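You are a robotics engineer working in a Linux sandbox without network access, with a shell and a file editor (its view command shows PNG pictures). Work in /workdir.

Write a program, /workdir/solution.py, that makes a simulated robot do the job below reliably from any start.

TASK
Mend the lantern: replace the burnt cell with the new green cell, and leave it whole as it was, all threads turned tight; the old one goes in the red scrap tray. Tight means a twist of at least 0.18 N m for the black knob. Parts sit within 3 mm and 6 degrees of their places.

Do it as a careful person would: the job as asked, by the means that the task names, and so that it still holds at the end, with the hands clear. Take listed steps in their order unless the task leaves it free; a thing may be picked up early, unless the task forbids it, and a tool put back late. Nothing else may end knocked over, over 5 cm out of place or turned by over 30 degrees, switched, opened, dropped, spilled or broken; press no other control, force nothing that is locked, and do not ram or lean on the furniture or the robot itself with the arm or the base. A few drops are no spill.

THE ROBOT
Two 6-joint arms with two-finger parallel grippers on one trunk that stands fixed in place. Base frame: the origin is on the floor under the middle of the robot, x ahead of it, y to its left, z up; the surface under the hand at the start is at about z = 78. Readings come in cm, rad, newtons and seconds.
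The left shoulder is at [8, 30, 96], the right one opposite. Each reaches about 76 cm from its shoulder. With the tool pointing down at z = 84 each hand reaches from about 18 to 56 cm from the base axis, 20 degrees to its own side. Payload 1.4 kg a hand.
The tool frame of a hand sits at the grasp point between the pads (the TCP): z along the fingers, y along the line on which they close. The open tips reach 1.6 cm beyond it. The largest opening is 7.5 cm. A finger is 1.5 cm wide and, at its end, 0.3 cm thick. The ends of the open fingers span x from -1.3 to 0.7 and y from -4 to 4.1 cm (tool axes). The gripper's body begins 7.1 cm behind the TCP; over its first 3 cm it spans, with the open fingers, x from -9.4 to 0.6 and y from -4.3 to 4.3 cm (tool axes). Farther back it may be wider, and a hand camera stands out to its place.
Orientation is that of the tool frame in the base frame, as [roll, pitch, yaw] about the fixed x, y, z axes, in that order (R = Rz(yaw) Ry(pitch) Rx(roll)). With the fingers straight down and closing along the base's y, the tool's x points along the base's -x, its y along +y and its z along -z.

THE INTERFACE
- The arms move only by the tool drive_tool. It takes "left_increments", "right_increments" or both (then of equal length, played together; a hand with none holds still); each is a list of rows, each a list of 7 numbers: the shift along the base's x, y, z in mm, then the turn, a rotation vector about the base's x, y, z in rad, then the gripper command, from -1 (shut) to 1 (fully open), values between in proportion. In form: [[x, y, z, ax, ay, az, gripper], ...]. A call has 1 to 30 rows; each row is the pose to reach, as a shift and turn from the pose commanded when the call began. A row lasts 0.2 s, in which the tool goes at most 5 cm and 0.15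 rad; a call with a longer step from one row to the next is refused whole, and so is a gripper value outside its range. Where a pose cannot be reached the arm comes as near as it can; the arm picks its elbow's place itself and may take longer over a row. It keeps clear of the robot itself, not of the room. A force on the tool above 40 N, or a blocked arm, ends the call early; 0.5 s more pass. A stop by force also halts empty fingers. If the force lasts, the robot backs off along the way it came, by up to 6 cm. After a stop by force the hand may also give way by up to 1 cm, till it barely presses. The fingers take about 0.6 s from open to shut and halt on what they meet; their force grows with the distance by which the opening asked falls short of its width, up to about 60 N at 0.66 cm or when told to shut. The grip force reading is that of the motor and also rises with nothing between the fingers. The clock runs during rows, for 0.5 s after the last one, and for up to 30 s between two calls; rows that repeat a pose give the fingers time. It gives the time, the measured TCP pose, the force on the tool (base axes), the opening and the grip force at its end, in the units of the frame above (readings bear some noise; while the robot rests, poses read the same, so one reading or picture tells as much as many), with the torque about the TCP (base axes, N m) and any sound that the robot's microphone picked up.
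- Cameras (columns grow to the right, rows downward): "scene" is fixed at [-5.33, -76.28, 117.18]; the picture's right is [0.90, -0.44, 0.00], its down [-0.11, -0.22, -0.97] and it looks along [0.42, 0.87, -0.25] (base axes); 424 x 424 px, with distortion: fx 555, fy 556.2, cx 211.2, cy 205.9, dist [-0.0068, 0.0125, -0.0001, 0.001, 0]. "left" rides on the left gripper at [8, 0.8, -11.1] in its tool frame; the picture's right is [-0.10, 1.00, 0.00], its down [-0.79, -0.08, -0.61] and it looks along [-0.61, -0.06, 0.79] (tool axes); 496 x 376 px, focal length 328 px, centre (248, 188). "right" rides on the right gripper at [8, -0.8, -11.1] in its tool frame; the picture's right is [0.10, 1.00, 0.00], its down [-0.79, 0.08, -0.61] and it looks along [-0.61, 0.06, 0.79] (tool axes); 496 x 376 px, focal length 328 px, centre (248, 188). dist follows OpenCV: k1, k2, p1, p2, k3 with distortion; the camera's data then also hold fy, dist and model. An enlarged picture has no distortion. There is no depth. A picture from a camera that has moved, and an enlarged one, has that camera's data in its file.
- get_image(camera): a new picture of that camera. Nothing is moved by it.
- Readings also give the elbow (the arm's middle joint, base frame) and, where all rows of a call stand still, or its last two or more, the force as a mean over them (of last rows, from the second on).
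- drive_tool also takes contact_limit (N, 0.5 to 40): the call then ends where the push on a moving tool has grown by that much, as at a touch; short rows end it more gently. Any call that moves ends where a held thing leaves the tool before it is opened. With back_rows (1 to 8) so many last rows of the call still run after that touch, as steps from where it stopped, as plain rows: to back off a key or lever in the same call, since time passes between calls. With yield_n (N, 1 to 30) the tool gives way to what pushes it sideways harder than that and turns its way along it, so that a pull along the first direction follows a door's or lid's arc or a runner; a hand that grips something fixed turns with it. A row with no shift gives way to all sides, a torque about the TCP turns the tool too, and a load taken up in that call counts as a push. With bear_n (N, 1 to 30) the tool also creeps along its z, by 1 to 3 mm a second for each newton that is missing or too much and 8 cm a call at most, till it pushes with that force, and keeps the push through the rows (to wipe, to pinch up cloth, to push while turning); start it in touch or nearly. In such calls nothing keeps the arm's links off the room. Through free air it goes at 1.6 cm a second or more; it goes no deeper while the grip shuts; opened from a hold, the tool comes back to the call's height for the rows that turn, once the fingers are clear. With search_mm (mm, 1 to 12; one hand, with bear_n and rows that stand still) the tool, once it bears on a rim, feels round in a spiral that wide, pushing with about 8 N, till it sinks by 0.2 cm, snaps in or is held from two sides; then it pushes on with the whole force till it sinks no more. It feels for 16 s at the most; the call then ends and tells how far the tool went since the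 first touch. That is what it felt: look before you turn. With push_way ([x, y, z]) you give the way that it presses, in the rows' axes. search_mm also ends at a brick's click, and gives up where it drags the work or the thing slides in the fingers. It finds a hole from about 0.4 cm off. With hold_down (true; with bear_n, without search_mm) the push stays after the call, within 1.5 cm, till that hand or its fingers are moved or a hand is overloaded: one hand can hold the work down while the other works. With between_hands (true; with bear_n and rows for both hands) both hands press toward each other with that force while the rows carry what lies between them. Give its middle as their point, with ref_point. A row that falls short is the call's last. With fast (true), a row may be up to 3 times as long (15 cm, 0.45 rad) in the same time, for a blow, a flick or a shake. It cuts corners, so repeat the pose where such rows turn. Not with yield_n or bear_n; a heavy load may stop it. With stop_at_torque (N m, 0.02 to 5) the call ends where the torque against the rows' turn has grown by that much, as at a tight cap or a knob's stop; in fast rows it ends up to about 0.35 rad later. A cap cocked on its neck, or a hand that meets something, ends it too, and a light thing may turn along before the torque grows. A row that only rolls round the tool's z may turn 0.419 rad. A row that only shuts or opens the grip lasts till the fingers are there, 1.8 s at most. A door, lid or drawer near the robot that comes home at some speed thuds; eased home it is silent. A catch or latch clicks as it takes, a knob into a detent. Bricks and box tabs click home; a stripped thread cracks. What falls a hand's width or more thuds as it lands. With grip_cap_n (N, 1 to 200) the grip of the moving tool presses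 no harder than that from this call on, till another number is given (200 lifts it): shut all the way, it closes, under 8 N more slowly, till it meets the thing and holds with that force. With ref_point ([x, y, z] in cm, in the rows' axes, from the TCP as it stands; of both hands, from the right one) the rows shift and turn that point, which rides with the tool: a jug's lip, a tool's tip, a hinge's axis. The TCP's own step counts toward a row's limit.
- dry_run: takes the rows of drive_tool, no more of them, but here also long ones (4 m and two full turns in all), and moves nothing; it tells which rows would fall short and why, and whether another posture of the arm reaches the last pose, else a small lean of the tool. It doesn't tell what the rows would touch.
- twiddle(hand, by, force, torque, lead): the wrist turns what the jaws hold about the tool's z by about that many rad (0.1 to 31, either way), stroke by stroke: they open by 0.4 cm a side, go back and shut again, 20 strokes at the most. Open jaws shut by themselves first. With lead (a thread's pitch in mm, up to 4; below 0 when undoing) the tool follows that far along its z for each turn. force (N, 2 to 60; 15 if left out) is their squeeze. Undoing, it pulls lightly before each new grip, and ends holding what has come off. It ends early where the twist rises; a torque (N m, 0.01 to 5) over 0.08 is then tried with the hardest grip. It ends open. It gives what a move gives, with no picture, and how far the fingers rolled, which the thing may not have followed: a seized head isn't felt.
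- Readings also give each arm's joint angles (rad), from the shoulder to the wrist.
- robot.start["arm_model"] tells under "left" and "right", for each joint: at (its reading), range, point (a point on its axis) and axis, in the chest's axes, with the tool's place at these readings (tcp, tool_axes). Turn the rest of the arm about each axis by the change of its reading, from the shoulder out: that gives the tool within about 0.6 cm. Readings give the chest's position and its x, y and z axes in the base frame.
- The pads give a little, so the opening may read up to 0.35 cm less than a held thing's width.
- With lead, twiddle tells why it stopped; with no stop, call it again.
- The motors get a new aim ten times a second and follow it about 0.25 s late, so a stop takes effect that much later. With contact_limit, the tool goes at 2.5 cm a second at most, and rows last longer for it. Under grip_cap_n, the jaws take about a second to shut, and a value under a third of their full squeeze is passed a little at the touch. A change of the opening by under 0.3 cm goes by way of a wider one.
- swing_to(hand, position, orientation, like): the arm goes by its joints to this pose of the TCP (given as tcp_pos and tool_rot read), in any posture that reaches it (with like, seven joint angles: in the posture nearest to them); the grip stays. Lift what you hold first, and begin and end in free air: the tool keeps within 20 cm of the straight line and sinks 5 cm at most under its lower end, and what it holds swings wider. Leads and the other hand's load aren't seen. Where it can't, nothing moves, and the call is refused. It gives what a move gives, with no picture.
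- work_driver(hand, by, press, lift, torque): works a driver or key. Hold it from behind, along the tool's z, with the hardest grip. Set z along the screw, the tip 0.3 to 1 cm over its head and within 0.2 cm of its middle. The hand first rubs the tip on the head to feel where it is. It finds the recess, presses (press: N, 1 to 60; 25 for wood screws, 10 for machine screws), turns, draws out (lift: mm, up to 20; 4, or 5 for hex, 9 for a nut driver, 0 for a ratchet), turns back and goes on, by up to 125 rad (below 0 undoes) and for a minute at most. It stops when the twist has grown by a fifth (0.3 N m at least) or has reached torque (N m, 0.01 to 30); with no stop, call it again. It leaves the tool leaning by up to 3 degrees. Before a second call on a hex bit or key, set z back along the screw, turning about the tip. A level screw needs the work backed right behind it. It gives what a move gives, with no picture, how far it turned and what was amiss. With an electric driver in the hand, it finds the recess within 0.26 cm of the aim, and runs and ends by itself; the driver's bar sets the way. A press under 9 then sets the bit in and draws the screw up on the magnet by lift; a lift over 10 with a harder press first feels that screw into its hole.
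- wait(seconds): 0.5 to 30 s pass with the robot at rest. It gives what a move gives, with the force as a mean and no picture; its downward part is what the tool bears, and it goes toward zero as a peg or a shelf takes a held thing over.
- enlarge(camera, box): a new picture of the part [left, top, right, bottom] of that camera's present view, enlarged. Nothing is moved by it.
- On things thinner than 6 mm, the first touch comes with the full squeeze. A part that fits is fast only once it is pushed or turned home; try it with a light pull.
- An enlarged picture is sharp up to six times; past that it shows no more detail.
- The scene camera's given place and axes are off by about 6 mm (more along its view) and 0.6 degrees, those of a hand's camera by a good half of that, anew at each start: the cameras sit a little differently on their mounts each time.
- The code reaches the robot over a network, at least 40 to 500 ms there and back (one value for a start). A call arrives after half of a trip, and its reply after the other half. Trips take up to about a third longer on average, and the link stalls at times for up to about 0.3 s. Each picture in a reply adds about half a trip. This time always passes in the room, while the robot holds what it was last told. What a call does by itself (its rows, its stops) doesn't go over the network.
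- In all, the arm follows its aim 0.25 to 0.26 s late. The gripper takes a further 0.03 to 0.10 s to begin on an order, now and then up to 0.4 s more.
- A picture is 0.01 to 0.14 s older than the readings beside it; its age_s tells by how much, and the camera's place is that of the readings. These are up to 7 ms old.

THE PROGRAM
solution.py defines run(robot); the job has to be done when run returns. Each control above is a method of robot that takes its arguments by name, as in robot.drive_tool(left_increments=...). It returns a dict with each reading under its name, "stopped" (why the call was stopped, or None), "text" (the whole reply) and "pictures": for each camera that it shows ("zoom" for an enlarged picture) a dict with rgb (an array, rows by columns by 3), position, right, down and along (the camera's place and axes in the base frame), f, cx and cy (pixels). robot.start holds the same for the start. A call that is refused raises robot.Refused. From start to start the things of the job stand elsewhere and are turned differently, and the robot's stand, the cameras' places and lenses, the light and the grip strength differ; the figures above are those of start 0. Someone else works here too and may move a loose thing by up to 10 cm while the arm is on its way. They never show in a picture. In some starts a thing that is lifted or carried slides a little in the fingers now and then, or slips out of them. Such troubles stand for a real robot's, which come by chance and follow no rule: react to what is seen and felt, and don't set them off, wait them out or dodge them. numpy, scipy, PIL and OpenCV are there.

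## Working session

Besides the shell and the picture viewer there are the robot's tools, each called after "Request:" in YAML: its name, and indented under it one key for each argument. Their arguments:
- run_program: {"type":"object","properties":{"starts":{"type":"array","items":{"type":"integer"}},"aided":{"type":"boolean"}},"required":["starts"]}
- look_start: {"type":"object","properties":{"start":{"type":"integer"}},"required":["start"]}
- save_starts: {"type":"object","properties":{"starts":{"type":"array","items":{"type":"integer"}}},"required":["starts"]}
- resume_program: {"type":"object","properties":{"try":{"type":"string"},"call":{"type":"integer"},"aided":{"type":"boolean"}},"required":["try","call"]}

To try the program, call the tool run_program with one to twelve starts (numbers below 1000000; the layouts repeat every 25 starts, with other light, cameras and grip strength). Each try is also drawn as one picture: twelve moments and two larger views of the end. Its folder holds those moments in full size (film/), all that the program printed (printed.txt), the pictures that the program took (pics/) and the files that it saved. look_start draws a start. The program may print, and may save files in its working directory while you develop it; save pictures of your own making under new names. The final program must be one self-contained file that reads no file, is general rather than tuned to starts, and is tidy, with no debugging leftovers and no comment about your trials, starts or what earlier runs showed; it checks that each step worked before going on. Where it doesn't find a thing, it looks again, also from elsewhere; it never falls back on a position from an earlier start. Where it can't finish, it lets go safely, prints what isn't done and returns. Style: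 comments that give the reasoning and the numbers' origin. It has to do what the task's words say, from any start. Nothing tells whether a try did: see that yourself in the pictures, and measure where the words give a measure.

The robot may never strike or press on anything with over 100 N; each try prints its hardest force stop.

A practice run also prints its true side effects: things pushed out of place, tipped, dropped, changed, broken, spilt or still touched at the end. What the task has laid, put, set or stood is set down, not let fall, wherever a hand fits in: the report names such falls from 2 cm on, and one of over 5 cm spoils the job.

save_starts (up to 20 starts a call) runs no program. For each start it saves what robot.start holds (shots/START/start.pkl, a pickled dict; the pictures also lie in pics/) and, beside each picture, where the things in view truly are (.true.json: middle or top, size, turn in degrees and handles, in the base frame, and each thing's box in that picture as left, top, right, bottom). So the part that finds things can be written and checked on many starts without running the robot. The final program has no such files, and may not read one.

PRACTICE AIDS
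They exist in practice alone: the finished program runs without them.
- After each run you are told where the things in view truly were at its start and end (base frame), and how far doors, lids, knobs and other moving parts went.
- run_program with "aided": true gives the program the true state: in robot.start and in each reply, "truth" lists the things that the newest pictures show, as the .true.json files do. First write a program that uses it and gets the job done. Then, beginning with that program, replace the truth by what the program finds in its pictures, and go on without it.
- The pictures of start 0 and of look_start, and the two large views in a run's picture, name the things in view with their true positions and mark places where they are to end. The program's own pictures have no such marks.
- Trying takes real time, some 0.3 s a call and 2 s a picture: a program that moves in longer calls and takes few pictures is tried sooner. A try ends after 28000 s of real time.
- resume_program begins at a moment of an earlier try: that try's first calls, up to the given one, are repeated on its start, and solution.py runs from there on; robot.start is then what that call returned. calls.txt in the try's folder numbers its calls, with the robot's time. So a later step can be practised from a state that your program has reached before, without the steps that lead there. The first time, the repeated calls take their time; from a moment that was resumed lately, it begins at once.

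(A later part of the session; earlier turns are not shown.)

Request:
run_program:
  starts: [300,301,303,305,307,309,312,313,316,318,320,323]
  aided: true

```text
start 300: the program ran to its end; ended at 1100 s after 619 calls; force stops 0; side effects: none; picture: runs/027_start300/film.png
truly, at the start (base frame, cm): green cell middle [31.6, -0.4, 82.0], turned 160.0 degrees; light tower middle [43.5, 15.0, 86.9], turned -90.0 degrees; lantern globe middle [43.5, 15.0, 88.5], turned -90.0 degrees; lantern hat middle [43.5, 15.0, 91.4], turned -90.0 degrees; black knob middle [43.5, 15.0, 93.4], turned -90.0 degrees; red scrap tray top [42.5, -13.5, 79.2], turned -90.0 degrees; lantern body middle [43.5, 15.0, 86.2], turned -90.0 degrees; battery lead middle [42.5, -45.6, 79.0], turned to -0.0 degrees (shut 0.0, open 110.0); grey rework board middle [42.5, 15.0, 79.5], turned -90.0 degrees; battery lead middle [43.4, -45.8, 79.1], turned to 0.0 degrees (shut 0.0, open 110.0); red scrap tray middle [42.5, -13.5, 80.5], turned -90.0 degrees; driver board middle [41.2, -48.2, 78.6], turned to -0.0 degrees (shut 0.0, open 170.0); battery middle [33.8, -48.0, 79.3], turned -4.0 degrees; driver board middle [35.9, -50.0, 78.6], turned to -0.0 degrees (shut 0.0, open 170.0); battery middle [43.7, -50.4, 79.3], turned 174.0 degrees; battery middle [50.1, -48.0, 79.3], turned 3.0 degrees
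truly, at the end (base frame, cm): light tower middle [43.3, 15.2, 86.9], turned -72.0 degrees; lantern globe middle [43.3, 15.2, 88.5], turned -74.0 degrees; lantern hat middle [43.2, 15.2, 91.4], turned -91.0 degrees; black knob middle [43.3, 15.2, 93.4], turned 130.0 degrees; burnt cell middle [43.8, -14.5, 82.4], turned 127.0 degrees; red scrap tray top [42.4, -13.5, 79.2], turned -90.0 degrees; battery middle [33.8, -48.0, 79.3], turned -4.0 degrees; driver board middle [35.9, -50.0, 78.6], turned to -0.0 degrees (shut 0.0, open 170.0); lantern body middle [43.3, 15.2, 86.2], turned -89.0 degrees; driver board middle [41.2, -48.2, 78.6], turned to -0.0 degrees (shut 0.0, open 170.0); grey rework board middle [42.4, 15.0, 79.5], turned -90.0 degrees; battery middle [43.7, -50.4, 79.3], turned 174.0 degrees; driver board middle [33.2, -59.8, 78.6], turned to -0.0 degrees (shut 0.0, open 170.0); battery middle [35.9, -61.6, 79.3], turned -173.0 degrees; driver board middle [47.7, -50.2, 78.6], turned to 0.0 degrees (shut 0.0, open 170.0); battery middle [50.1, -48.0, 79.3], turned 3.0 degrees
truly, parts that move: battery lead turns from 0 (shut) to 110 (open) degrees: -0 at the start, -0 to -0 on the way, -0 at the end; battery lead turns from 0 (shut) to 110 (open) degrees: 0 at the start, 0 to 0 on the way, 0 at the end; driver board turns from 0 (shut) to 170 (open) degrees: -0 at the start, -0 to -0 on the way, -0 at the end; driver board turns from 0 (shut) to 170 (open) degrees: -0 at the start, -0 to -0 on the way, -0 at the end; driver board turns from 0 (shut) to 170 (open) degrees: 0 at the start, 0 to 0 on the way, 0 at the end; battery lead turns from 0 (shut) to 110 (open) degrees: -0 at the start, -0 to -0 on the way, -0 at the end; green press button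 slides from 0 (shut) to 5 (open) mm: -0 at the start, -0 to -0 on the way, -0 at the end; driver board turns from 0 (shut) to 170 (open) degrees: -0 at the start, -0 to -0 on the way, -0 at the end
The lantern is mended.

start 301: the program ran to its end; ended at 999 s after 515 calls; force stops 0; side effects: none; picture: runs/027_start301/film.png
truly, at the start (base frame, cm): green cell middle [36.0, 28.6, 82.0], turned 102.0 degrees; light tower middle [43.5, 25.0, 86.9], turned -90.0 degrees; lantern globe middle [43.5, 25.0, 88.5], turned -90.0 degrees; lantern hat middle [43.5, 25.0, 91.4], turned -90.0 degrees; black knob middle [43.5, 25.0, 93.4], turned -90.0 degrees; red scrap tray top [42.5, -3.5, 79.2], turned -90.0 degrees; battery lead middle [42.5, -35.6, 79.0], turned to -0.0 degrees (shut 0.0, open 110.0); battery lead middle [41.9, -36.1, 78.9], turned to 0.0 degrees (shut 0.0, open 110.0); driver board middle [41.2, -38.2, 78.6], turned to -0.0 degrees (shut 0.0, open 170.0); battery middle [33.8, -38.0, 79.3], turned -4.0 degrees; battery middle [43.7, -40.4, 79.3], turned 174.0 degrees; driver board middle [35.9, -40.0, 78.6], turned to -0.0 degrees (shut 0.0, open 170.0); lantern body middle [43.5, 25.0, 86.2], turned -90.0 degrees; battery lead middle [35.6, -42.1, 78.9], turned to 0.0 degrees (shut 0.0, open 110.0); battery middle [50.1, -38.0, 79.3], turned 3.0 degrees; driver board middle [47.7, -40.2, 78.6], turned to 0.0 degrees (shut 0.0, open 170.0)
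truly, at the end (base frame, cm): green cell middle [34.0, 32.2, 79.7], turned 30.0 degrees; green cell middle [44.7, 24.8, 82.5], turned 169.0 degrees; light tower middle [45.0, 36.8, 82.1], turned -68.0 degrees; lantern globe middle [41.2, 14.1, 81.9], turned 87.0 degrees; lantern hat middle [37.3, 12.6, 79.9], turned -105.0 degrees; black knob middle [46.7, 6.2, 79.6], turned -96.0 degrees; burnt cell middle [43.9, -5.3, 82.4], turned 139.0 degrees; red scrap tray top [42.4, -3.8, 79.2], turned -90.0 degrees; battery middle [33.8, -38.0, 79.3], turned -4.0 degrees; driver board middle [35.9, -40.0, 78.6], turned to -0.0 degrees (shut 0.0, open 170.0); lantern body middle [43.3, 25.1, 86.2], turned 169.0 degrees; driver board middle [33.2, -49.8, 78.6], turned to -0.0 degrees (shut 0.0, open 170.0); driver board middle [41.2, -38.2, 78.6], turned to -0.0 degrees (shut 0.0, open 170.0); grey rework board middle [42.5, 25.0, 79.5], turned -90.0 degrees; battery middle [35.9, -51.6, 79.3], turned -173.0 degrees; battery middle [43.7, -40.4, 79.3], turned 174.0 degrees
truly, parts that move: battery lead turns from 0 (shut) to 110 (open) degrees: -0 at the start, -0 to -0 on the way, -0 at the end; battery lead turns from 0 (shut) to 110 (open) degrees: 0 at the start, 0 to 0 on the way, 0 at the end; driver board turns from 0 (shut) to 170 (open) degrees: -0 at the start, -0 to -0 on the way, -0 at the end; driver board turns from 0 (shut) to 170 (open) degrees: -0 at the start, -0 to -0 on the way, -0 at the end; battery lead turns from 0 (shut) to 110 (open) degrees: 0 at the start, 0 to 0 on the way, 0 at the end; driver board turns from 0 (shut) to 170 (open) degrees: 0 at the start, 0 to 0 on the way, 0 at the end; battery lead turns from 0 (shut) to 110 (open) degrees: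 -0 at the start, -0 to -0 on the way, -0 at the end; driver board turns from 0 (shut) to 170 (open) degrees: -0 at the start, -0 to -0 on the way, -0 at the end
Gave up: the new cell cannot be found. Not done: put in the new cell, turn the lantern back, put on the light tower, put on the hat, screw the knob tight, stand the lantern as it stood, take the hand away.

start 303: the program ran to its end; ended at 1636 s after 867 calls; force stops 0; side effects: none; picture: runs/027_start303/film.png
truly, at the start (base frame, cm): green cell middle [41.2, 13.2, 82.0], turned -117.0 degrees; light tower middle [38.5, 20.0, 86.9], turned -90.0 degrees; lantern globe middle [38.5, 20.0, 88.5], turned -90.0 degrees; lantern hat middle [38.5, 20.0, 91.4], turned -90.0 degrees; black knob middle [38.5, 20.0, 93.4], turned -90.0 degrees; red scrap tray top [36.6, -4.4, 79.2], turned 15.0 degrees; lantern body middle [38.5, 20.0, 86.2], turned -90.0 degrees; battery lead middle [38.4, -40.8, 79.1], turned to 0.0 degrees (shut 0.0, open 110.0); battery lead middle [37.5, -40.6, 79.0], turned to -0.0 degrees (shut 0.0, open 110.0); grey rework board middle [37.5, 20.0, 79.5], turned -90.0 degrees; battery lead middle [38.8, -41.6, 79.3], turned to 0.0 degrees (shut 0.0, open 110.0); battery lead middle [36.9, -41.1, 78.9], turned to 0.0 degrees (shut 0.0, open 110.0); battery middle [45.1, -43.0, 79.3], turned 3.0 degrees; driver board middle [36.2, -43.2, 78.6], turned to -0.0 degrees (shut 0.0, open 170.0); battery middle [38.7, -45.4, 79.3], turned 174.0 degrees; driver board middle [42.7, -45.2, 78.6], turned to 0.0 degrees (shut 0.0, open 170.0)
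truly, at the end (base frame, cm): green cell middle [31.6, 18.4, 79.7], turned 111.0 degrees; light tower middle [38.3, 20.1, 86.9], turned -91.0 degrees; lantern globe middle [28.6, 23.3, 80.9], turned -135.0 degrees; lantern hat middle [38.3, 20.1, 91.3], turned -46.0 degrees; black knob middle [38.2, 20.1, 93.3], turned -70.0 degrees; burnt cell middle [36.8, -4.6, 82.4], turned 133.0 degrees; red scrap tray top [36.6, -4.4, 79.2], turned 15.0 degrees; battery middle [28.8, -43.0, 79.3], turned -4.0 degrees; driver board middle [30.9, -45.0, 78.6], turned to -0.0 degrees (shut 0.0, open 170.0); lantern body middle [38.2, 20.1, 86.2], turned -90.0 degrees; driver board middle [36.2, -43.2, 78.6], turned to -0.0 degrees (shut 0.0, open 170.0); grey rework board middle [37.5, 20.0, 79.5], turned -90.0 degrees; battery middle [38.7, -45.4, 79.3], turned 174.0 degrees; driver board middle [28.2, -54.8, 78.6], turned to -0.0 degrees (shut 0.0, open 170.0); battery middle [30.9, -56.6, 79.3], turned -173.0 degrees; battery middle [36.3, -54.2, 79.3], turned 9.0 degrees
truly, parts that move: battery lead turns from 0 (shut) to 110 (open) degrees: 0 at the start, 0 to 0 on the way, 0 at the end; battery lead turns from 0 (shut) to 110 (open) degrees: -0 at the start, -0 to -0 on the way, -0 at the end; battery lead turns from 0 (shut) to 110 (open) degrees: 0 at the start, 0 to 0 on the way, 0 at the end; battery lead turns from 0 (shut) to 110 (open) degrees: 0 at the start, 0 to 0 on the way, 0 at the end; driver board turns from 0 (shut) to 170 (open) degrees: -0 at the start, -0 to -0 on the way, -0 at the end; driver board turns from 0 (shut) to 170 (open) degrees: 0 at the start, 0 to 0 on the way, 0 at the end; driver board turns from 0 (shut) to 170 (open) degrees: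 -0 at the start, -0 to -0 on the way, -0 at the end; driver board turns from 0 (shut) to 170 (open) degrees: -0 at the start, -0 to -0 on the way, -0 at the end
The lantern is mended.

start 305: the program ran to its end; ended at 1284 s after 667 calls; force stops 0; side effects: none; picture: runs/027_start305/film.png
truly, at the start (base frame, cm): light tower middle [48.5, 5.0, 86.9], turned -90.0 degrees; lantern globe middle [48.5, 5.0, 88.5], turned -90.0 degrees; lantern hat middle [48.5, 5.0, 91.4], turned -90.0 degrees; black knob middle [48.5, 5.0, 93.4], turned -90.0 degrees; red scrap tray top [47.5, -23.5, 79.2], turned -90.0 degrees; red scrap tray middle [47.5, -23.5, 80.5], turned -90.0 degrees; lantern body middle [48.5, 5.0, 86.2], turned -90.0 degrees; grey rework board middle [47.5, 5.0, 79.5], turned -90.0 degrees; lantern leaflet middle [72.5, 5.0, 91.3], turned -90.0 degrees
truly, at the end (base frame, cm): light tower middle [48.4, 4.9, 86.9], turned -88.0 degrees; lantern globe middle [48.4, 4.9, 88.5], turned -88.0 degrees; lantern hat middle [48.4, 4.9, 91.4], turned -88.0 degrees; black knob middle [48.4, 4.9, 93.4], turned -81.0 degrees; burnt cell middle [47.6, -23.6, 82.4], turned 126.0 degrees; red scrap tray top [47.5, -23.5, 79.2], turned -90.0 degrees; red scrap tray middle [47.5, -23.5, 80.5], turned -90.0 degrees; battery middle [38.8, -58.0, 79.3], turned -4.0 degrees; driver board middle [40.9, -60.0, 78.6], turned to -0.0 degrees (shut 0.0, open 170.0); lantern body middle [48.4, 4.9, 86.2], turned -88.0 degrees; grey rework board middle [47.5, 5.0, 79.5], turned -90.0 degrees; driver board middle [38.2, -69.8, 78.6], turned to -0.0 degrees (shut 0.0, open 170.0); battery middle [55.1, -58.0, 79.3], turned 3.0 degrees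; battery middle [40.9, -71.6, 79.3], turned -173.0 degrees
truly, parts that move: driver board turns from 0 (shut) to 170 (open) degrees: 0 at the start, 0 to 0 on the way, 0 at the end; driver board turns from 0 (shut) to 170 (open) degrees: -0 at the start, -0 to -0 on the way, -0 at the end; driver board turns from 0 (shut) to 170 (open) degrees: -0 at the start, -0 to -0 on the way, -0 at the end; driver board turns from 0 (shut) to 170 (open) degrees: 0 at the start, 0 to 0 on the way, 0 at the end; green press button slides from 0 (shut) to 5 (open) mm: -0 at the start, -0 to -0 on the way, -0 at the end; driver board turns from 0 (shut) to 170 (open) degrees: -0 at the start, -0 to -0 on the way, -0 at the end
The lantern is mended.

start 307: the program ran to its end; ended at 685 s after 372 calls; force stops 0; side effects: none; picture: runs/027_start307/film.png
truly, at the start (base frame, cm): green cell middle [40.6, 35.3, 82.0], turned -167.0 degrees; light tower middle [43.5, 25.0, 86.9], turned -90.0 degrees; lantern globe middle [43.5, 25.0, 88.5], turned -90.0 degrees; lantern hat middle [43.5, 25.0, 91.4], turned -90.0 degrees; black knob middle [43.5, 25.0, 93.4], turned -90.0 degrees; red scrap tray top [46.3, 1.6, 79.2], turned 127.0 degrees; battery lead middle [42.5, -35.6, 79.0], turned to -0.0 degrees (shut 0.0, open 110.0); battery lead middle [41.9, -36.1, 78.9], turned to 0.0 degrees (shut 0.0, open 110.0); battery lead middle [43.4, -35.8, 79.1], turned to 0.0 degrees (shut 0.0, open 110.0); battery lead middle [43.8, -36.6, 79.3], turned to 0.0 degrees (shut 0.0, open 110.0); driver board middle [41.2, -38.2, 78.6], turned to -0.0 degrees (shut 0.0, open 170.0); battery middle [33.8, -38.0, 79.3], turned -4.0 degrees; battery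 middle [43.7, -40.4, 79.3], turned 174.0 degrees; driver board middle [35.9, -40.0, 78.6], turned to -0.0 degrees (shut 0.0, open 170.0); lantern body middle [43.5, 25.0, 86.2], turned -90.0 degrees; battery middle [50.1, -38.0, 79.3], turned 3.0 degrees
truly, at the end (base frame, cm): green cell middle [40.6, 35.3, 82.0], turned -167.0 degrees; green cell middle [42.9, 26.2, 82.5], turned -86.0 degrees; light tower middle [39.2, 13.3, 83.0], turned -117.0 degrees; lantern globe middle [37.6, 25.4, 81.7], turned -98.0 degrees; lantern hat middle [47.5, 44.4, 79.9], turned -58.0 degrees; black knob middle [37.4, 43.4, 79.6], turned -55.0 degrees; burnt cell middle [43.1, 23.3, 82.5], turned -86.0 degrees; red scrap tray top [46.3, 1.6, 79.2], turned 127.0 degrees; battery middle [33.8, -38.0, 79.3], turned -4.0 degrees; driver board middle [35.9, -40.0, 78.6], turned to -0.0 degrees (shut 0.0, open 170.0); lantern body middle [43.0, 24.8, 86.2], turned -86.0 degrees; driver board middle [33.2, -49.8, 78.6], turned to -0.0 degrees (shut 0.0, open 170.0); grey rework board middle [42.5, 25.0, 79.5], turned -90.0 degrees; driver board middle [41.2, -38.2, 78.6], turned to -0.0 degrees (shut 0.0, open 170.0); battery middle [35.9, -51.6, 79.3], turned -173.0 degrees; battery middle [43.7, -40.4, 79.3], turned 174.0 degrees
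truly, parts that move: battery lead turns from 0 (shut) to 110 (open) degrees: -0 at the start, -0 to -0 on the way, -0 at the end; battery lead turns from 0 (shut) to 110 (open) degrees: 0 at the start, 0 to 0 on the way, 0 at the end; battery lead turns from 0 (shut) to 110 (open) degrees: 0 at the start, 0 to 0 on the way, 0 at the end; battery lead turns from 0 (shut) to 110 (open) degrees: 0 at the start, 0 to 0 on the way, 0 at the end; driver board turns from 0 (shut) to 170 (open) degrees: -0 at the start, -0 to -0 on the way, -0 at the end; driver board turns from 0 (shut) to 170 (open) degrees: -0 at the start, -0 to -0 on the way, -0 at the end; driver board turns from 0 (shut) to 170 (open) degrees: -0 at the start, -0 to -0 on the way, -0 at the end; battery lead turns from 0 (shut) to 110 (open) degrees: 0 at the start, 0 to 0 on the way, 0 at the end
Gave up: the light tower cannot be found. Not done: take off the light tower, put the burnt cell in the tray, put in the new cell, turn the lantern back, put on the light tower, put on the hat, screw the knob tight, stand the lantern as it stood, take the hand away.

start 309: the program ran to its end; ended at 1283 s after 765 calls; force stops 0; side effects: none; picture: runs/027_start309/film.png
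truly, at the start (base frame, cm): green cell middle [56.7, 2.7, 82.0], turned -61.0 degrees; light tower middle [48.5, 15.0, 86.9], turned -90.0 degrees; lantern globe middle [48.5, 15.0, 88.5], turned -90.0 degrees; lantern hat middle [48.5, 15.0, 91.4], turned -90.0 degrees; black knob middle [48.5, 15.0, 93.4], turned -90.0 degrees; red scrap tray top [47.5, -13.5, 79.2], turned -90.0 degrees; lantern body middle [48.5, 15.0, 86.2], turned -90.0 degrees; battery lead middle [47.5, -45.6, 79.0], turned to -0.0 degrees (shut 0.0, open 110.0); battery lead middle [46.9, -46.1, 78.9], turned to 0.0 degrees (shut 0.0, open 110.0); grey rework board middle [47.5, 15.0, 79.5], turned -90.0 degrees; red scrap tray middle [47.5, -13.5, 80.5], turned -90.0 degrees; battery middle [38.8, -48.0, 79.3], turned -4.0 degrees; battery lead middle [48.8, -46.6, 79.3], turned to 0.0 degrees (shut 0.0, open 110.0); driver board middle [46.2, -48.2, 78.6], turned to -0.0 degrees (shut 0.0, open 170.0); driver board middle [40.9, -50.0, 78.6], turned to -0.0 degrees (shut 0.0, open 170.0); battery middle [48.7, -50.4, 79.3], turned 174.0 degrees
truly, at the end (base frame, cm): light tower middle [47.9, 15.1, 86.9], turned -69.0 degrees; lantern globe middle [48.0, 15.1, 88.5], turned -70.0 degrees; lantern hat middle [47.9, 15.1, 91.4], turned -108.0 degrees; black knob middle [47.9, 15.0, 93.4], turned -118.0 degrees; burnt cell middle [46.8, -13.9, 82.4], turned 136.0 degrees; red scrap tray top [47.5, -13.5, 79.2], turned -90.0 degrees; battery middle [38.8, -48.0, 79.3], turned -4.0 degrees; driver board middle [40.9, -50.0, 78.6], turned to -0.0 degrees (shut 0.0, open 170.0); lantern body middle [47.9, 15.0, 86.2], turned -90.0 degrees; driver board middle [46.2, -48.2, 78.6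], turned to -0.0 degrees (shut 0.0, open 170.0); grey rework board middle [47.5, 15.0, 79.5], turned -90.0 degrees; driver board middle [38.2, -59.8, 78.6], turned to -0.0 degrees (shut 0.0, open 170.0); battery middle [48.7, -50.4, 79.3], turned 174.0 degrees; battery middle [40.9, -61.6, 79.3], turned -173.0 degrees; battery middle [46.3, -59.2, 79.3], turned 9.0 degrees; driver board middle [52.7, -50.2, 78.6], turned to 0.0 degrees (shut 0.0, open 170.0)
truly, parts that move: battery lead turns from 0 (shut) to 110 (open) degrees: -0 at the start, -0 to -0 on the way, -0 at the end; battery lead turns from 0 (shut) to 110 (open) degrees: 0 at the start, 0 to 0 on the way, 0 at the end; battery lead turns from 0 (shut) to 110 (open) degrees: 0 at the start, 0 to 0 on the way, 0 at the end; driver board turns from 0 (shut) to 170 (open) degrees: -0 at the start, -0 to -0 on the way, -0 at the end; driver board turns from 0 (shut) to 170 (open) degrees: -0 at the start, -0 to -0 on the way, -0 at the end; driver board turns from 0 (shut) to 170 (open) degrees: 0 at the start, 0 to 0 on the way, 0 at the end; green press button slides from 0 (shut) to 5 (open) mm: -0 at the start, -0 to -0 on the way, -0 at the end; driver board turns from 0 (shut) to 170 (open) degrees: -0 at the start, -0 to -0 on the way, -0 at the end
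The lantern is mended.

start 312: the program ran to its end; ended at 1262 s after 724 calls; force stops 0; side effects: none; picture: runs/027_start312/film.png
truly, at the start (base frame, cm): green cell middle [49.7, 12.6, 82.0], turned -73.0 degrees; light tower middle [43.5, 25.0, 86.9], turned -90.0 degrees; lantern globe middle [43.5, 25.0, 88.5], turned -90.0 degrees; lantern hat middle [43.5, 25.0, 91.4], turned -90.0 degrees; black knob middle [43.5, 25.0, 93.4], turned -90.0 degrees; battery lead middle [42.5, -35.6, 79.0], turned to -0.0 degrees (shut 0.0, open 110.0); battery lead middle [41.9, -36.1, 78.9], turned to 0.0 degrees (shut 0.0, open 110.0); battery lead middle [43.4, -35.8, 79.1], turned to 0.0 degrees (shut 0.0, open 110.0); battery lead middle [43.8, -36.6, 79.3], turned to 0.0 degrees (shut 0.0, open 110.0); driver board middle [41.2, -38.2, 78.6], turned to -0.0 degrees (shut 0.0, open 170.0); battery middle [33.8, -38.0, 79.3], turned -4.0 degrees; battery middle [43.7, -40.4, 79.3], turned 174.0 degrees; driver board middle [35.9, -40.0, 78.6], turned to -0.0 degrees (shut 0.0, open 170.0); lantern body middle [43.5, 25.0, 86.2], turned -90.0 degrees; battery middle [50.1, -38.0, 79.3], turned 3.0 degrees; driver board middle [47.7, -40.2, 78.6], turned to 0.0 degrees (shut 0.0, open 170.0)
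truly, at the end (base frame, cm): light tower middle [43.7, 25.0, 86.9], turned -90.0 degrees; lantern globe middle [34.0, 26.5, 80.9], turned -110.0 degrees; lantern hat middle [43.7, 25.0, 91.3], turned -105.0 degrees; black knob middle [43.7, 25.0, 93.3], turned -114.0 degrees; burnt cell middle [43.7, -4.5, 82.4], turned 140.0 degrees; battery middle [33.8, -38.0, 79.3], turned -4.0 degrees; driver board middle [35.9, -40.0, 78.6], turned to -0.0 degrees (shut 0.0, open 170.0); lantern body middle [43.7, 25.0, 86.2], turned -89.0 degrees; driver board middle [33.2, -49.8, 78.6], turned to -0.0 degrees (shut 0.0, open 170.0); grey rework board middle [42.5, 25.0, 79.5], turned -90.0 degrees; driver board middle [41.2, -38.2, 78.6], turned to -0.0 degrees (shut 0.0, open 170.0); battery middle [35.9, -51.6, 79.3], turned -173.0 degrees; battery middle [43.7, -40.4, 79.3], turned 174.0 degrees; battery middle [41.3, -49.2, 79.3], turned 9.0 degrees; driver board middle [47.7, -40.2, 78.6], turned to 0.0 degrees (shut 0.0, open 170.0); battery tray middle [46.5, -45.0, 79.1], turned -90.0 degrees
truly, parts that move: battery lead turns from 0 (shut) to 110 (open) degrees: -0 at the start, -0 to -0 on the way, -0 at the end; battery lead turns from 0 (shut) to 110 (open) degrees: 0 at the start, 0 to 0 on the way, 0 at the end; battery lead turns from 0 (shut) to 110 (open) degrees: 0 at the start, 0 to 0 on the way, 0 at the end; battery lead turns from 0 (shut) to 110 (open) degrees: 0 at the start, 0 to 0 on the way, 0 at the end; driver board turns from 0 (shut) to 170 (open) degrees: -0 at the start, -0 to -0 on the way, -0 at the end; driver board turns from 0 (shut) to 170 (open) degrees: -0 at the start, -0 to -0 on the way, -0 at the end; driver board turns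 from 0 (shut) to 170 (open) degrees: 0 at the start, 0 to 0 on the way, 0 at the end; driver board turns from 0 (shut) to 170 (open) degrees: -0 at the start, -0 to -0 on the way, -0 at the end
The lantern is mended.

start 313: the program ran to its end; ended at 1263 s after 749 calls; force stops 0; side effects: none; picture: runs/027_start313/film.png
truly, at the start (base frame, cm): green cell middle [27.0, 2.0, 82.0], turned -70.0 degrees; light tower middle [38.5, 10.0, 86.9], turned -90.0 degrees; lantern globe middle [38.5, 10.0, 88.5], turned -90.0 degrees; lantern hat middle [38.5, 10.0, 91.4], turned -90.0 degrees; black knob middle [38.5, 10.0, 93.4], turned -90.0 degrees; red scrap tray top [43.1, -9.3, 79.2], turned 154.0 degrees; lantern body middle [38.5, 10.0, 86.2], turned -90.0 degrees; red scrap tray middle [43.1, -9.3, 80.5], turned 154.0 degrees; grey rework board middle [37.5, 10.0, 79.5], turned -90.0 degrees; battery middle [45.1, -53.0, 79.3], turned 3.0 degrees; driver board middle [36.2, -53.2, 78.6], turned to -0.0 degrees (shut 0.0, open 170.0); green press button middle [64.6, -24.1, 85.7], slid to -0.0 (shut 0.0, open 0.5); thin nylon block middle [65.5, -32.8, 84.0], turned -78.0 degrees; battery middle [49.7, -53.0, 79.3], turned 6.0 degrees; battery middle [38.7, -55.4, 79.3], turned 174.0 degrees; battery middle [28.8, -53.0, 79.3], turned -4.0 degrees
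truly, at the end (base frame, cm): light tower middle [38.3, 9.9, 86.9], turned -70.0 degrees; lantern globe middle [38.3, 9.9, 88.5], turned -70.0 degrees; lantern hat middle [38.3, 9.9, 91.4], turned -49.0 degrees; black knob middle [38.3, 9.9, 93.4], turned -117.0 degrees; burnt cell middle [43.7, -10.2, 82.4], turned 137.0 degrees; battery middle [28.8, -53.0, 79.3], turned -4.0 degrees; driver board middle [30.9, -55.0, 78.6], turned to -0.0 degrees (shut 0.0, open 170.0); driver board middle [36.2, -53.2, 78.6], turned to -0.0 degrees (shut 0.0, open 170.0); lantern body middle [38.3, 9.9, 86.2], turned -91.0 degrees; battery middle [38.7, -55.4, 79.3], turned 174.0 degrees; grey rework board middle [37.5, 10.0, 79.5], turned -90.0 degrees; battery lead middle [28.7, -62.0, 79.0], turned to -0.0 degrees (shut 0.0, open 110.0); battery middle [45.1, -53.0, 79.3], turned 3.0 degrees; driver board middle [42.7, -55.2, 78.6], turned to 0.0 degrees (shut 0.0, open 170.0); driver board middle [28.2, -64.8, 78.6], turned to -0.0 degrees (shut 0.0, open 170.0); battery tray middle [41.5, -60.0, 79.1], turned -90.0 degrees
truly, parts that move: driver board turns from 0 (shut) to 170 (open) degrees: -0 at the start, -0 to -0 on the way, -0 at the end; green press button slides from 0 (shut) to 5 (open) mm: -0 at the start, -0 to -0 on the way, -0 at the end; driver board turns from 0 (shut) to 170 (open) degrees: -0 at the start, -0 to -0 on the way, -0 at the end; driver board turns from 0 (shut) to 170 (open) degrees: -0 at the start, -0 to -0 on the way, -0 at the end; driver board turns from 0 (shut) to 170 (open) degrees: 0 at the start, 0 to 0 on the way, 0 at the end; battery lead turns from 0 (shut) to 110 (open) degrees: -0 at the start, -0 to -0 on the way, -0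 at the end; driver board turns from 0 (shut) to 170 (open) degrees: -0 at the start, -0 to -0 on the way, -0 at the end
The lantern is mended.

start 316: the program ran to its end; ended at 1287 s after 703 calls; force stops 0; side effects: none; picture: runs/027_start316/film.png
truly, at the start (base frame, cm): green cell middle [35.5, -14.6, 82.0], turned -72.0 degrees; light tower middle [43.5, 5.0, 86.9], turned -90.0 degrees; lantern globe middle [43.5, 5.0, 88.5], turned -90.0 degrees; lantern hat middle [43.5, 5.0, 91.4], turned -90.0 degrees; black knob middle [43.5, 5.0, 93.4], turned -90.0 degrees; red scrap tray top [42.5, -23.5, 79.2], turned -90.0 degrees; red scrap tray middle [42.5, -23.5, 80.5], turned -90.0 degrees; lantern body middle [43.5, 5.0, 86.2], turned -90.0 degrees; grey rework board middle [42.5, 5.0, 79.5], turned -90.0 degrees; lantern leaflet middle [67.5, 5.0, 91.3], turned -90.0 degrees; air hose middle [83.3, -36.6, 91.3]
truly, at the end (base frame, cm): light tower middle [43.2, 5.2, 86.9], turned -68.0 degrees; lantern globe middle [27.9, 16.1, 80.4], turned -154.0 degrees; lantern hat middle [43.3, 5.2, 91.3], turned -91.0 degrees; black knob middle [43.2, 5.2, 93.3], turned -72.0 degrees; burnt cell middle [43.2, -24.6, 82.4], turned 120.0 degrees; red scrap tray top [42.5, -23.5, 79.2], turned -90.0 degrees; red scrap tray middle [42.5, -23.5, 80.5], turned -90.0 degrees; battery middle [33.8, -58.0, 79.3], turned -4.0 degrees; driver board middle [35.9, -60.0, 78.6], turned to -0.0 degrees (shut 0.0, open 170.0); driver board middle [41.2, -58.2, 78.6], turned to -0.0 degrees (shut 0.0, open 170.0); lantern body middle [43.2, 5.2, 86.2], turned -88.0 degrees; grey rework board middle [42.5, 5.0, 79.5], turned -90.0 degrees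; battery middle [43.7, -60.4, 79.3], turned 174.0 degrees; battery middle [50.1, -58.0, 79.3], turned 3.0 degrees; driver board middle [47.7, -60.2, 78.6], turned to 0.0 degrees (shut 0.0, open 170.0); driver board middle [33.2, -69.8, 78.6], turned to -0.0 degrees (shut 0.0, open 170.0)
truly, parts that move: driver board turns from 0 (shut) to 170 (open) degrees: 0 at the start, 0 to 0 on the way, 0 at the end; green press button slides from 0 (shut) to 5 (open) mm: -0 at the start, -0 to -0 on the way, -0 at the end; driver board turns from 0 (shut) to 170 (open) degrees: -0 at the start, -0 to -0 on the way, -0 at the end; driver board turns from 0 (shut) to 170 (open) degrees: -0 at the start, -0 to -0 on the way, -0 at the end; driver board turns from 0 (shut) to 170 (open) degrees: -0 at the start, -0 to -0 on the way, -0 at the end; driver board turns from 0 (shut) to 170 (open) degrees: 0 at the start, 0 to 0 on the way, 0 at the end
The lantern is mended.

start 318: the program ran to its end; ended at 1476 s after 914 calls; force stops 0; side effects: none; picture: runs/027_start318/film.png
truly, at the start (base frame, cm): green cell middle [52.0, 29.6, 82.0], turned -96.0 degrees; light tower middle [48.5, 20.0, 86.9], turned -90.0 degrees; lantern globe middle [48.5, 20.0, 88.5], turned -90.0 degrees; lantern hat middle [48.5, 20.0, 91.4], turned -90.0 degrees; black knob middle [48.5, 20.0, 93.4], turned -90.0 degrees; red scrap tray top [38.3, 3.4, 79.2], turned 176.0 degrees; lantern body middle [48.5, 20.0, 86.2], turned -90.0 degrees; battery middle [38.8, -43.0, 79.3], turned -4.0 degrees; battery lead middle [46.9, -41.1, 78.9], turned to 0.0 degrees (shut 0.0, open 110.0); grey rework board middle [47.5, 20.0, 79.5], turned -90.0 degrees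; driver board middle [46.2, -43.2, 78.6], turned to -0.0 degrees (shut 0.0, open 170.0); driver board middle [40.9, -45.0, 78.6], turned to -0.0 degrees (shut 0.0, open 170.0); battery middle [48.7, -45.4, 79.3], turned 174.0 degrees; battery tray middle [51.5, -50.0, 79.1], turned -90.0 degrees; red scrap tray middle [38.3, 3.4, 80.5], turned 176.0 degrees; battery middle [52.8, -54.2, 79.3], turned -7.0 degrees
truly, at the end (base frame, cm): light tower middle [48.4, 19.9, 86.9], turned -59.0 degrees; lantern globe middle [48.4, 19.9, 88.5], turned -59.0 degrees; lantern hat middle [48.5, 19.9, 91.4], turned -97.0 degrees; black knob middle [48.5, 19.9, 93.4], turned -89.0 degrees; burnt cell middle [38.5, 2.7, 82.4], turned 141.0 degrees; red scrap tray top [38.3, 3.4, 79.2], turned 176.0 degrees; battery middle [38.8, -43.0, 79.3], turned -4.0 degrees; driver board middle [40.9, -45.0, 78.6], turned to -0.0 degrees (shut 0.0, open 170.0); driver board middle [38.2, -54.8, 78.6], turned to -0.0 degrees (shut 0.0, open 170.0); driver board middle [46.2, -43.2, 78.6], turned to -0.0 degrees (shut 0.0, open 170.0); lantern body middle [48.5, 19.9, 86.2], turned -90.0 degrees; grey rework board middle [47.5, 20.0, 79.5], turned -90.0 degrees; battery middle [40.9, -56.6, 79.3], turned -173.0 degrees; battery middle [48.7, -45.4, 79.3], turned 174.0 degrees; battery middle [46.3, -54.2, 79.3], turned 9.0 degrees; driver board middle [52.7, -45.2, 78.6], turned to 0.0 degrees (shut 0.0, open 170.0)
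truly, parts that move: battery lead turns from 0 (shut) to 110 (open) degrees: 0 at the start, 0 to 0 on the way, 0 at the end; driver board turns from 0 (shut) to 170 (open) degrees: -0 at the start, -0 to -0 on the way, -0 at the end; driver board turns from 0 (shut) to 170 (open) degrees: -0 at the start, -0 to -0 on the way, -0 at the end; driver board turns from 0 (shut) to 170 (open) degrees: 0 at the start, 0 to 0 on the way, 0 at the end; green press button slides from 0 (shut) to 5 (open) mm: -0 at the start, -0 to -0 on the way, -0 at the end; driver board turns from 0 (shut) to 170 (open) degrees: -0 at the start, -0 to -0 on the way, -0 at the end
The lantern is mended.

start 320: the program ran to its end; ended at 1382 s after 738 calls; force stops 0; side effects: none; picture: runs/027_start320/film.png
truly, at the start (base frame, cm): green cell middle [55.5, -7.4, 82.0], turned 13.0 degrees; light tower middle [48.5, 10.0, 86.9], turned -90.0 degrees; lantern globe middle [48.5, 10.0, 88.5], turned -90.0 degrees; lantern hat middle [48.5, 10.0, 91.4], turned -90.0 degrees; black knob middle [48.5, 10.0, 93.4], turned -90.0 degrees; red scrap tray top [47.5, -18.5, 79.2], turned -90.0 degrees; red scrap tray middle [47.5, -18.5, 80.5], turned -90.0 degrees; lantern body middle [48.5, 10.0, 86.2], turned -90.0 degrees; grey rework board middle [47.5, 10.0, 79.5], turned -90.0 degrees; battery middle [38.8, -53.0, 79.3], turned -4.0 degrees; battery middle [48.7, -55.4, 79.3], turned 174.0 degrees; battery middle [55.1, -53.0, 79.3], turned 3.0 degrees; battery middle [59.7, -53.0, 79.3], turned 6.0 degrees; lantern leaflet middle [71.2, 17.7, 91.3], turned -91.0 degrees; battery tray middle [51.5, -60.0, 79.1], turned -90.0 degrees; driver board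 middle [62.6, -54.8, 78.6], turned to -0.0 degrees (shut 0.0, open 170.0)
truly, at the end (base frame, cm): green cell middle [55.5, -7.4, 82.0], turned 13.0 degrees; light tower middle [48.3, 10.1, 86.9], turned -100.0 degrees; lantern globe middle [48.3, 10.1, 88.5], turned -100.0 degrees; lantern hat middle [48.3, 10.1, 91.4], turned -86.0 degrees; black knob middle [48.3, 10.1, 93.4], turned -121.0 degrees; red scrap tray top [47.5, -18.5, 79.2], turned -90.0 degrees; battery middle [38.8, -53.0, 79.3], turned -4.0 degrees; driver board middle [40.9, -55.0, 78.6], turned to -0.0 degrees (shut 0.0, open 170.0); driver board middle [46.2, -53.2, 78.6], turned to -0.0 degrees (shut 0.0, open 170.0); lantern body middle [48.3, 10.1, 86.2], turned -90.0 degrees; red scrap tray middle [47.5, -18.5, 80.5], turned -90.0 degrees; grey rework board middle [47.6, 10.0, 79.5], turned -90.0 degrees; battery middle [48.7, -55.4, 79.3], turned 174.0 degrees; driver board middle [38.2, -64.8, 78.6], turned to -0.0 degrees (shut 0.0, open 170.0); battery middle [40.9, -66.6, 79.3], turned -173.0 degrees; driver board middle [52.7, -55.2, 78.6], turned to 0.0 degrees (shut 0.0, open 170.0)
truly, parts that move: driver board turns from 0 (shut) to 170 (open) degrees: -0 at the start, -0 to -0 on the way, 0 at the end; green press button slides from 0 (shut) to 5 (open) mm: -0 at the start, -0 to -0 on the way, -0 at the end; driver board turns from 0 (shut) to 170 (open) degrees: -0 at the start, -0 to -0 on the way, -0 at the end; driver board turns from 0 (shut) to 170 (open) degrees: -0 at the start, -0 to -0 on the way, -0 at the end; driver board turns from 0 (shut) to 170 (open) degrees: -0 at the start, -0 to -0 on the way, -0 at the end; driver board turns from 0 (shut) to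 170 (open) degrees: 0 at the start, 0 to 0 on the way, 0 at the end
The lantern is mended.

start 323: the program ran to its end; ended at 1008 s after 551 calls; force stops 0; side effects: ln body was pushed out of place; picture: runs/027_start323/film.png
truly, at the start (base frame, cm): green cell middle [53.0, 8.2, 82.0], turned -29.0 degrees; light tower middle [48.5, 15.0, 86.9], turned -90.0 degrees; lantern globe middle [48.5, 15.0, 88.5], turned -90.0 degrees; lantern hat middle [48.5, 15.0, 91.4], turned -90.0 degrees; black knob middle [48.5, 15.0, 93.4], turned -90.0 degrees; red scrap tray top [50.4, -9.0, 79.2], turned -167.0 degrees; lantern body middle [48.5, 15.0, 86.2], turned -90.0 degrees; battery lead middle [47.5, -45.6, 79.0], turned to -0.0 degrees (shut 0.0, open 110.0); grey rework board middle [47.5, 15.0, 79.5], turned -90.0 degrees; battery lead middle [46.9, -46.1, 78.9], turned to 0.0 degrees (shut 0.0, open 110.0); battery middle [38.8, -48.0, 79.3], turned -4.0 degrees; battery lead middle [48.8, -46.6, 79.3], turned to 0.0 degrees (shut 0.0, open 110.0); driver board middle [46.2, -48.2, 78.6], turned to -0.0 degrees (shut 0.0, open 170.0); battery middle [48.7, -50.4, 79.3], turned 174.0 degrees; battery middle [55.1, -48.0, 79.3], turned 3.0 degrees; red scrap tray middle [50.4, -9.0, 80.5], turned -167.0 degrees
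truly, at the end (base frame, cm): green cell middle [40.6, 20.8, 82.5], turned 24.0 degrees; green cell middle [43.2, 21.8, 82.5], turned -163.0 degrees; light tower middle [45.0, 34.6, 82.1], turned -63.0 degrees; lantern globe middle [45.0, 34.6, 83.7], turned -63.0 degrees; lantern hat middle [41.9, 11.0, 79.9], turned -100.0 degrees; black knob middle [52.2, 28.7, 79.6], turned -56.0 degrees; burnt cell middle [39.7, 0.2, 79.7], turned -136.0 degrees; red scrap tray top [50.5, -9.0, 79.2], turned -166.0 degrees; lantern body middle [41.9, 21.3, 86.2], turned -158.0 degrees; battery middle [38.8, -48.0, 79.3], turned -4.0 degrees; driver board middle [40.9, -50.0, 78.6], turned to -0.0 degrees (shut 0.0, open 170.0); driver board middle [46.2, -48.2, 78.6], turned to -0.0 degrees (shut 0.0, open 170.0); grey rework board middle [47.5, 15.0, 79.5], turned -90.0 degrees; driver board middle [38.2, -59.8, 78.6], turned to -0.0 degrees (shut 0.0, open 170.0); battery middle [48.7, -50.4, 79.3], turned 174.0 degrees; battery middle [40.9, -61.6, 79.3], turned -173.0 degrees
truly, parts that move: battery lead turns from 0 (shut) to 110 (open) degrees: -0 at the start, -0 to -0 on the way, -0 at the end; battery lead turns from 0 (shut) to 110 (open) degrees: 0 at the start, 0 to 0 on the way, 0 at the end; battery lead turns from 0 (shut) to 110 (open) degrees: 0 at the start, 0 to 0 on the way, 0 at the end; driver board turns from 0 (shut) to 170 (open) degrees: -0 at the start, -0 to -0 on the way, -0 at the end; driver board turns from 0 (shut) to 170 (open) degrees: -0 at the start, -0 to -0 on the way, -0 at the end; driver board turns from 0 (shut) to 170 (open) degrees: 0 at the start, 0 to 0 on the way, 0 at the end; driver board turns from 0 (shut) to 170 (open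) degrees: -0 at the start, -0 to -0 on the way, -0 at the end; green press button slides from 0 (shut) to 5 (open) mm: -0 at the start, -0 to -0 on the way, -0 at the end
Gave up: something is in the way of the load. Not done: put in the new cell, turn the lantern back, put on the light tower, put on the hat, screw the knob tight, stand the lantern as it stood, take the hand away.
```

```bash
cd /workdir; for d in runs/027_start*; do echo "== ${d#runs/027_start}: $(awk '/^STEP/{s=$2} /%% INJECT/{sub(/ *%% INJECT /,""); sub(/ \[.*/,""); printf "{%s %s} ",s,$0} /## TROUBLE/{sub(/ *## TROUBLE /,""); sub(/^the /,""); if($0!=l) printf "%s; ",substr($0,1,34); l=$0} /> find /{printf "F(%s) ",$3} /< seat_miss/{if($3=="None")printf "SM(None) "; else if (f) printf "SM(%.2f) ",$3; f=0} /take_stock/{f=1}' $d/notes.txt | cut -c1-900)"; done
```

```text
== 300: F(lantern) F(new) {4 move lantern} lantern isn't where it was; F(lantern) {5 drop hat near 3.6 flagged} injected: the held thing left the ; SM(-0.02) arm was stopped: stopped in row 9 ; SM(None) F(light) {12 move knob} 
== 301: F(lantern) F(new) {5 drop hat near 3.7 flagged} injected: the held thing left the ; SM(-0.05) {6 drop light tower near 2.2 flagged} SM(-0.05) light tower has left the fingers; SM(-0.04) {7 move lantern} lantern isn't where it was; F(lantern) new cell isn't where it was; SM(None) F(new) new cell cannot be found; SM(None) F(new) SM(None) F(new) SM(None) F(new) SM(None) F(new) SM(None) F(new) 
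== 303: F(lantern) F(new) {5 drop hat near 2.6 unflagged} hat has left the fingers; SM(-0.10) {6 drop light tower near 2.1 unflagged} light tower has left the fingers; SM(-0.15) {7 move tray} {8 move new cell} new cell isn't where it was; F(new) new cell doesn't go in; nothing bears the load where it sh; SM(0.20) {11 move hat} hat isn't where it was; F(hat) F(hat) SM(-0.07) {12 move knob} knob isn't where it was; F(knob) SM(0.09) 
== 305: F(lantern) F(new) {7 move tray} {8 move new cell} new cell isn't where it was; F(new) {8 drop new cell board 3.6 unflagged} new cell has left the fingers; F(new) SM(0.03) {9 move lantern} lantern isn't where it was; F(lantern) SM(-0.05) {11 move hat} {12 drop knob board 2.2 unflagged} knob has left the fingers; F(knob) SM(0.13) 
== 307: F(lantern) F(new) {5 drop hat near 3.2 unflagged} hat has left the fingers; SM(-0.09) {6 drop light tower near 3.1 unflagged} light tower has left the fingers; SM(-0.20) light tower isn't where it was; F(light) light tower cannot be found; F(light) F(light) F(light) F(light) 
== 309: F(lantern) F(new) {6 drop light tower near 2.0 flagged} injected: the held thing left the ; SM(-0.20) {7 move tray} {8 move new cell} new cell isn't where it was; F(new) SM(0.08) {10 move light tower} light tower isn't where it was; F(light) {10 drop light tower board 1.6 unflagged} SM(-0.02) {11 move hat} hat isn't where it was; F(hat) {11 drop hat board 2.4 flagged} injected: the held thing left the ; F(hat) SM(0.03) {12 drop knob board 3.4 flagged} F(knob) SM(0.09) 
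== 312: F(lantern) F(new) {5 drop hat near 2.8 flagged} injected: the held thing left the ; SM(-0.06) {6 drop light tower near 2.6 unflagged} light tower has left the fingers; SM(-0.11) {7 drop burnt cell near 2.5 flagged} injected: the held thing left the ; SM(0.02) {7 move tray} {11 move lantern} lantern isn't where it was; F(lantern) {11 move hat} {11 drop hat board 3.4 unflagged} hat has left the fingers; F(hat) lantern isn't where it was; SM(-0.16) 
== 313: F(lantern) F(new) {5 drop hat near 2.8 unflagged} hat has left the fingers; SM(-0.02) {7 drop burnt cell near 1.6 flagged} injected: the held thing left the ; SM(0.04) {7 move tray} {8 drop new cell board 2.5 unflagged} new cell has left the fingers; F(new) SM(0.08) {9 move lantern} lantern isn't where it was; F(lantern) {10 drop light tower board 3.6 flagged} injected: the held thing left the ; F(light) SM(-0.56) {11 drop hat board 2.2 unflagged} hat has left the fingers; F(hat) SM(-0.02) {12 move knob} knob isn't where it was; F(knob) {12 drop knob board 2.1 flagged} injected: the held thing left the ; F(knob) SM(0.12) 
== 316: F(lantern) F(new) {6 drop light tower near 2.5 unflagged} light tower has left the fingers; SM(-0.13) {7 drop burnt cell near 3.7 flagged} injected: the held thing left the ; SM(0.20) {7 move tray} {10 move light tower} light tower isn't where it was; F(light) arm was stopped: stopped in row 11; F(light) SM(-0.02) {11 move lantern} lantern isn't where it was; F(lantern) SM(-0.20) 
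== 318: F(lantern) F(new) {5 drop hat near 1.9 flagged} injected: the held thing left the ; SM(-0.01) {7 drop burnt cell near 2.7 flagged} SM(-0.01) {8 move new cell} new cell isn't where it was; F(new) {8 drop new cell board 3.6 unflagged} new cell has left the fingers; F(new) SM(0.06) {9 move lantern} lantern isn't where it was; F(lantern) {10 move light tower} light tower isn't where it was; F(light) {10 drop light tower board 1.8 flagged} injected: the held thing left the ; SM(-0.00) {11 move hat} hat isn't where it was; F(hat) {11 drop hat board 2.2 flagged} injected: the held thing left the ; F(hat) SM(-0.02) {12 drop knob board 2.0 unflagged} knob has left the fingers; F(knob) SM(0.14) 
== 320: F(lantern) F(new) {5 drop hat near 3.1 flagged} injected: the held thing left the ; SM(-0.01) {7 move lantern} lantern isn't where it was; F(lantern) {7 drop burnt cell near 3.5 flagged} injected: the held thing left the ; SM(0.20) {8 move new cell} new cell isn't where it was; F(new) SM(0.09) {10 move light tower} light tower isn't where it was; F(light) {10 drop light tower board 3.7 unflagged} light tower has left the fingers; F(light) SM(-0.08) {12 drop knob board 3.3 flagged} injected: the held thing left the ; F(knob) SM(0.08) 
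== 323: F(lantern) F(new) {7 drop burnt cell near 1.7 flagged} injected: the held thing left the ; SM(0.02) {8 move new cell} new cell isn't where it was; F(new) SM(None) SM(None) new cell doesn't sit in its place; SM(None) F(new) new cell cannot be found; SM(None) F(new) something is in the way of the loa; new cell isn't where it was; 
```

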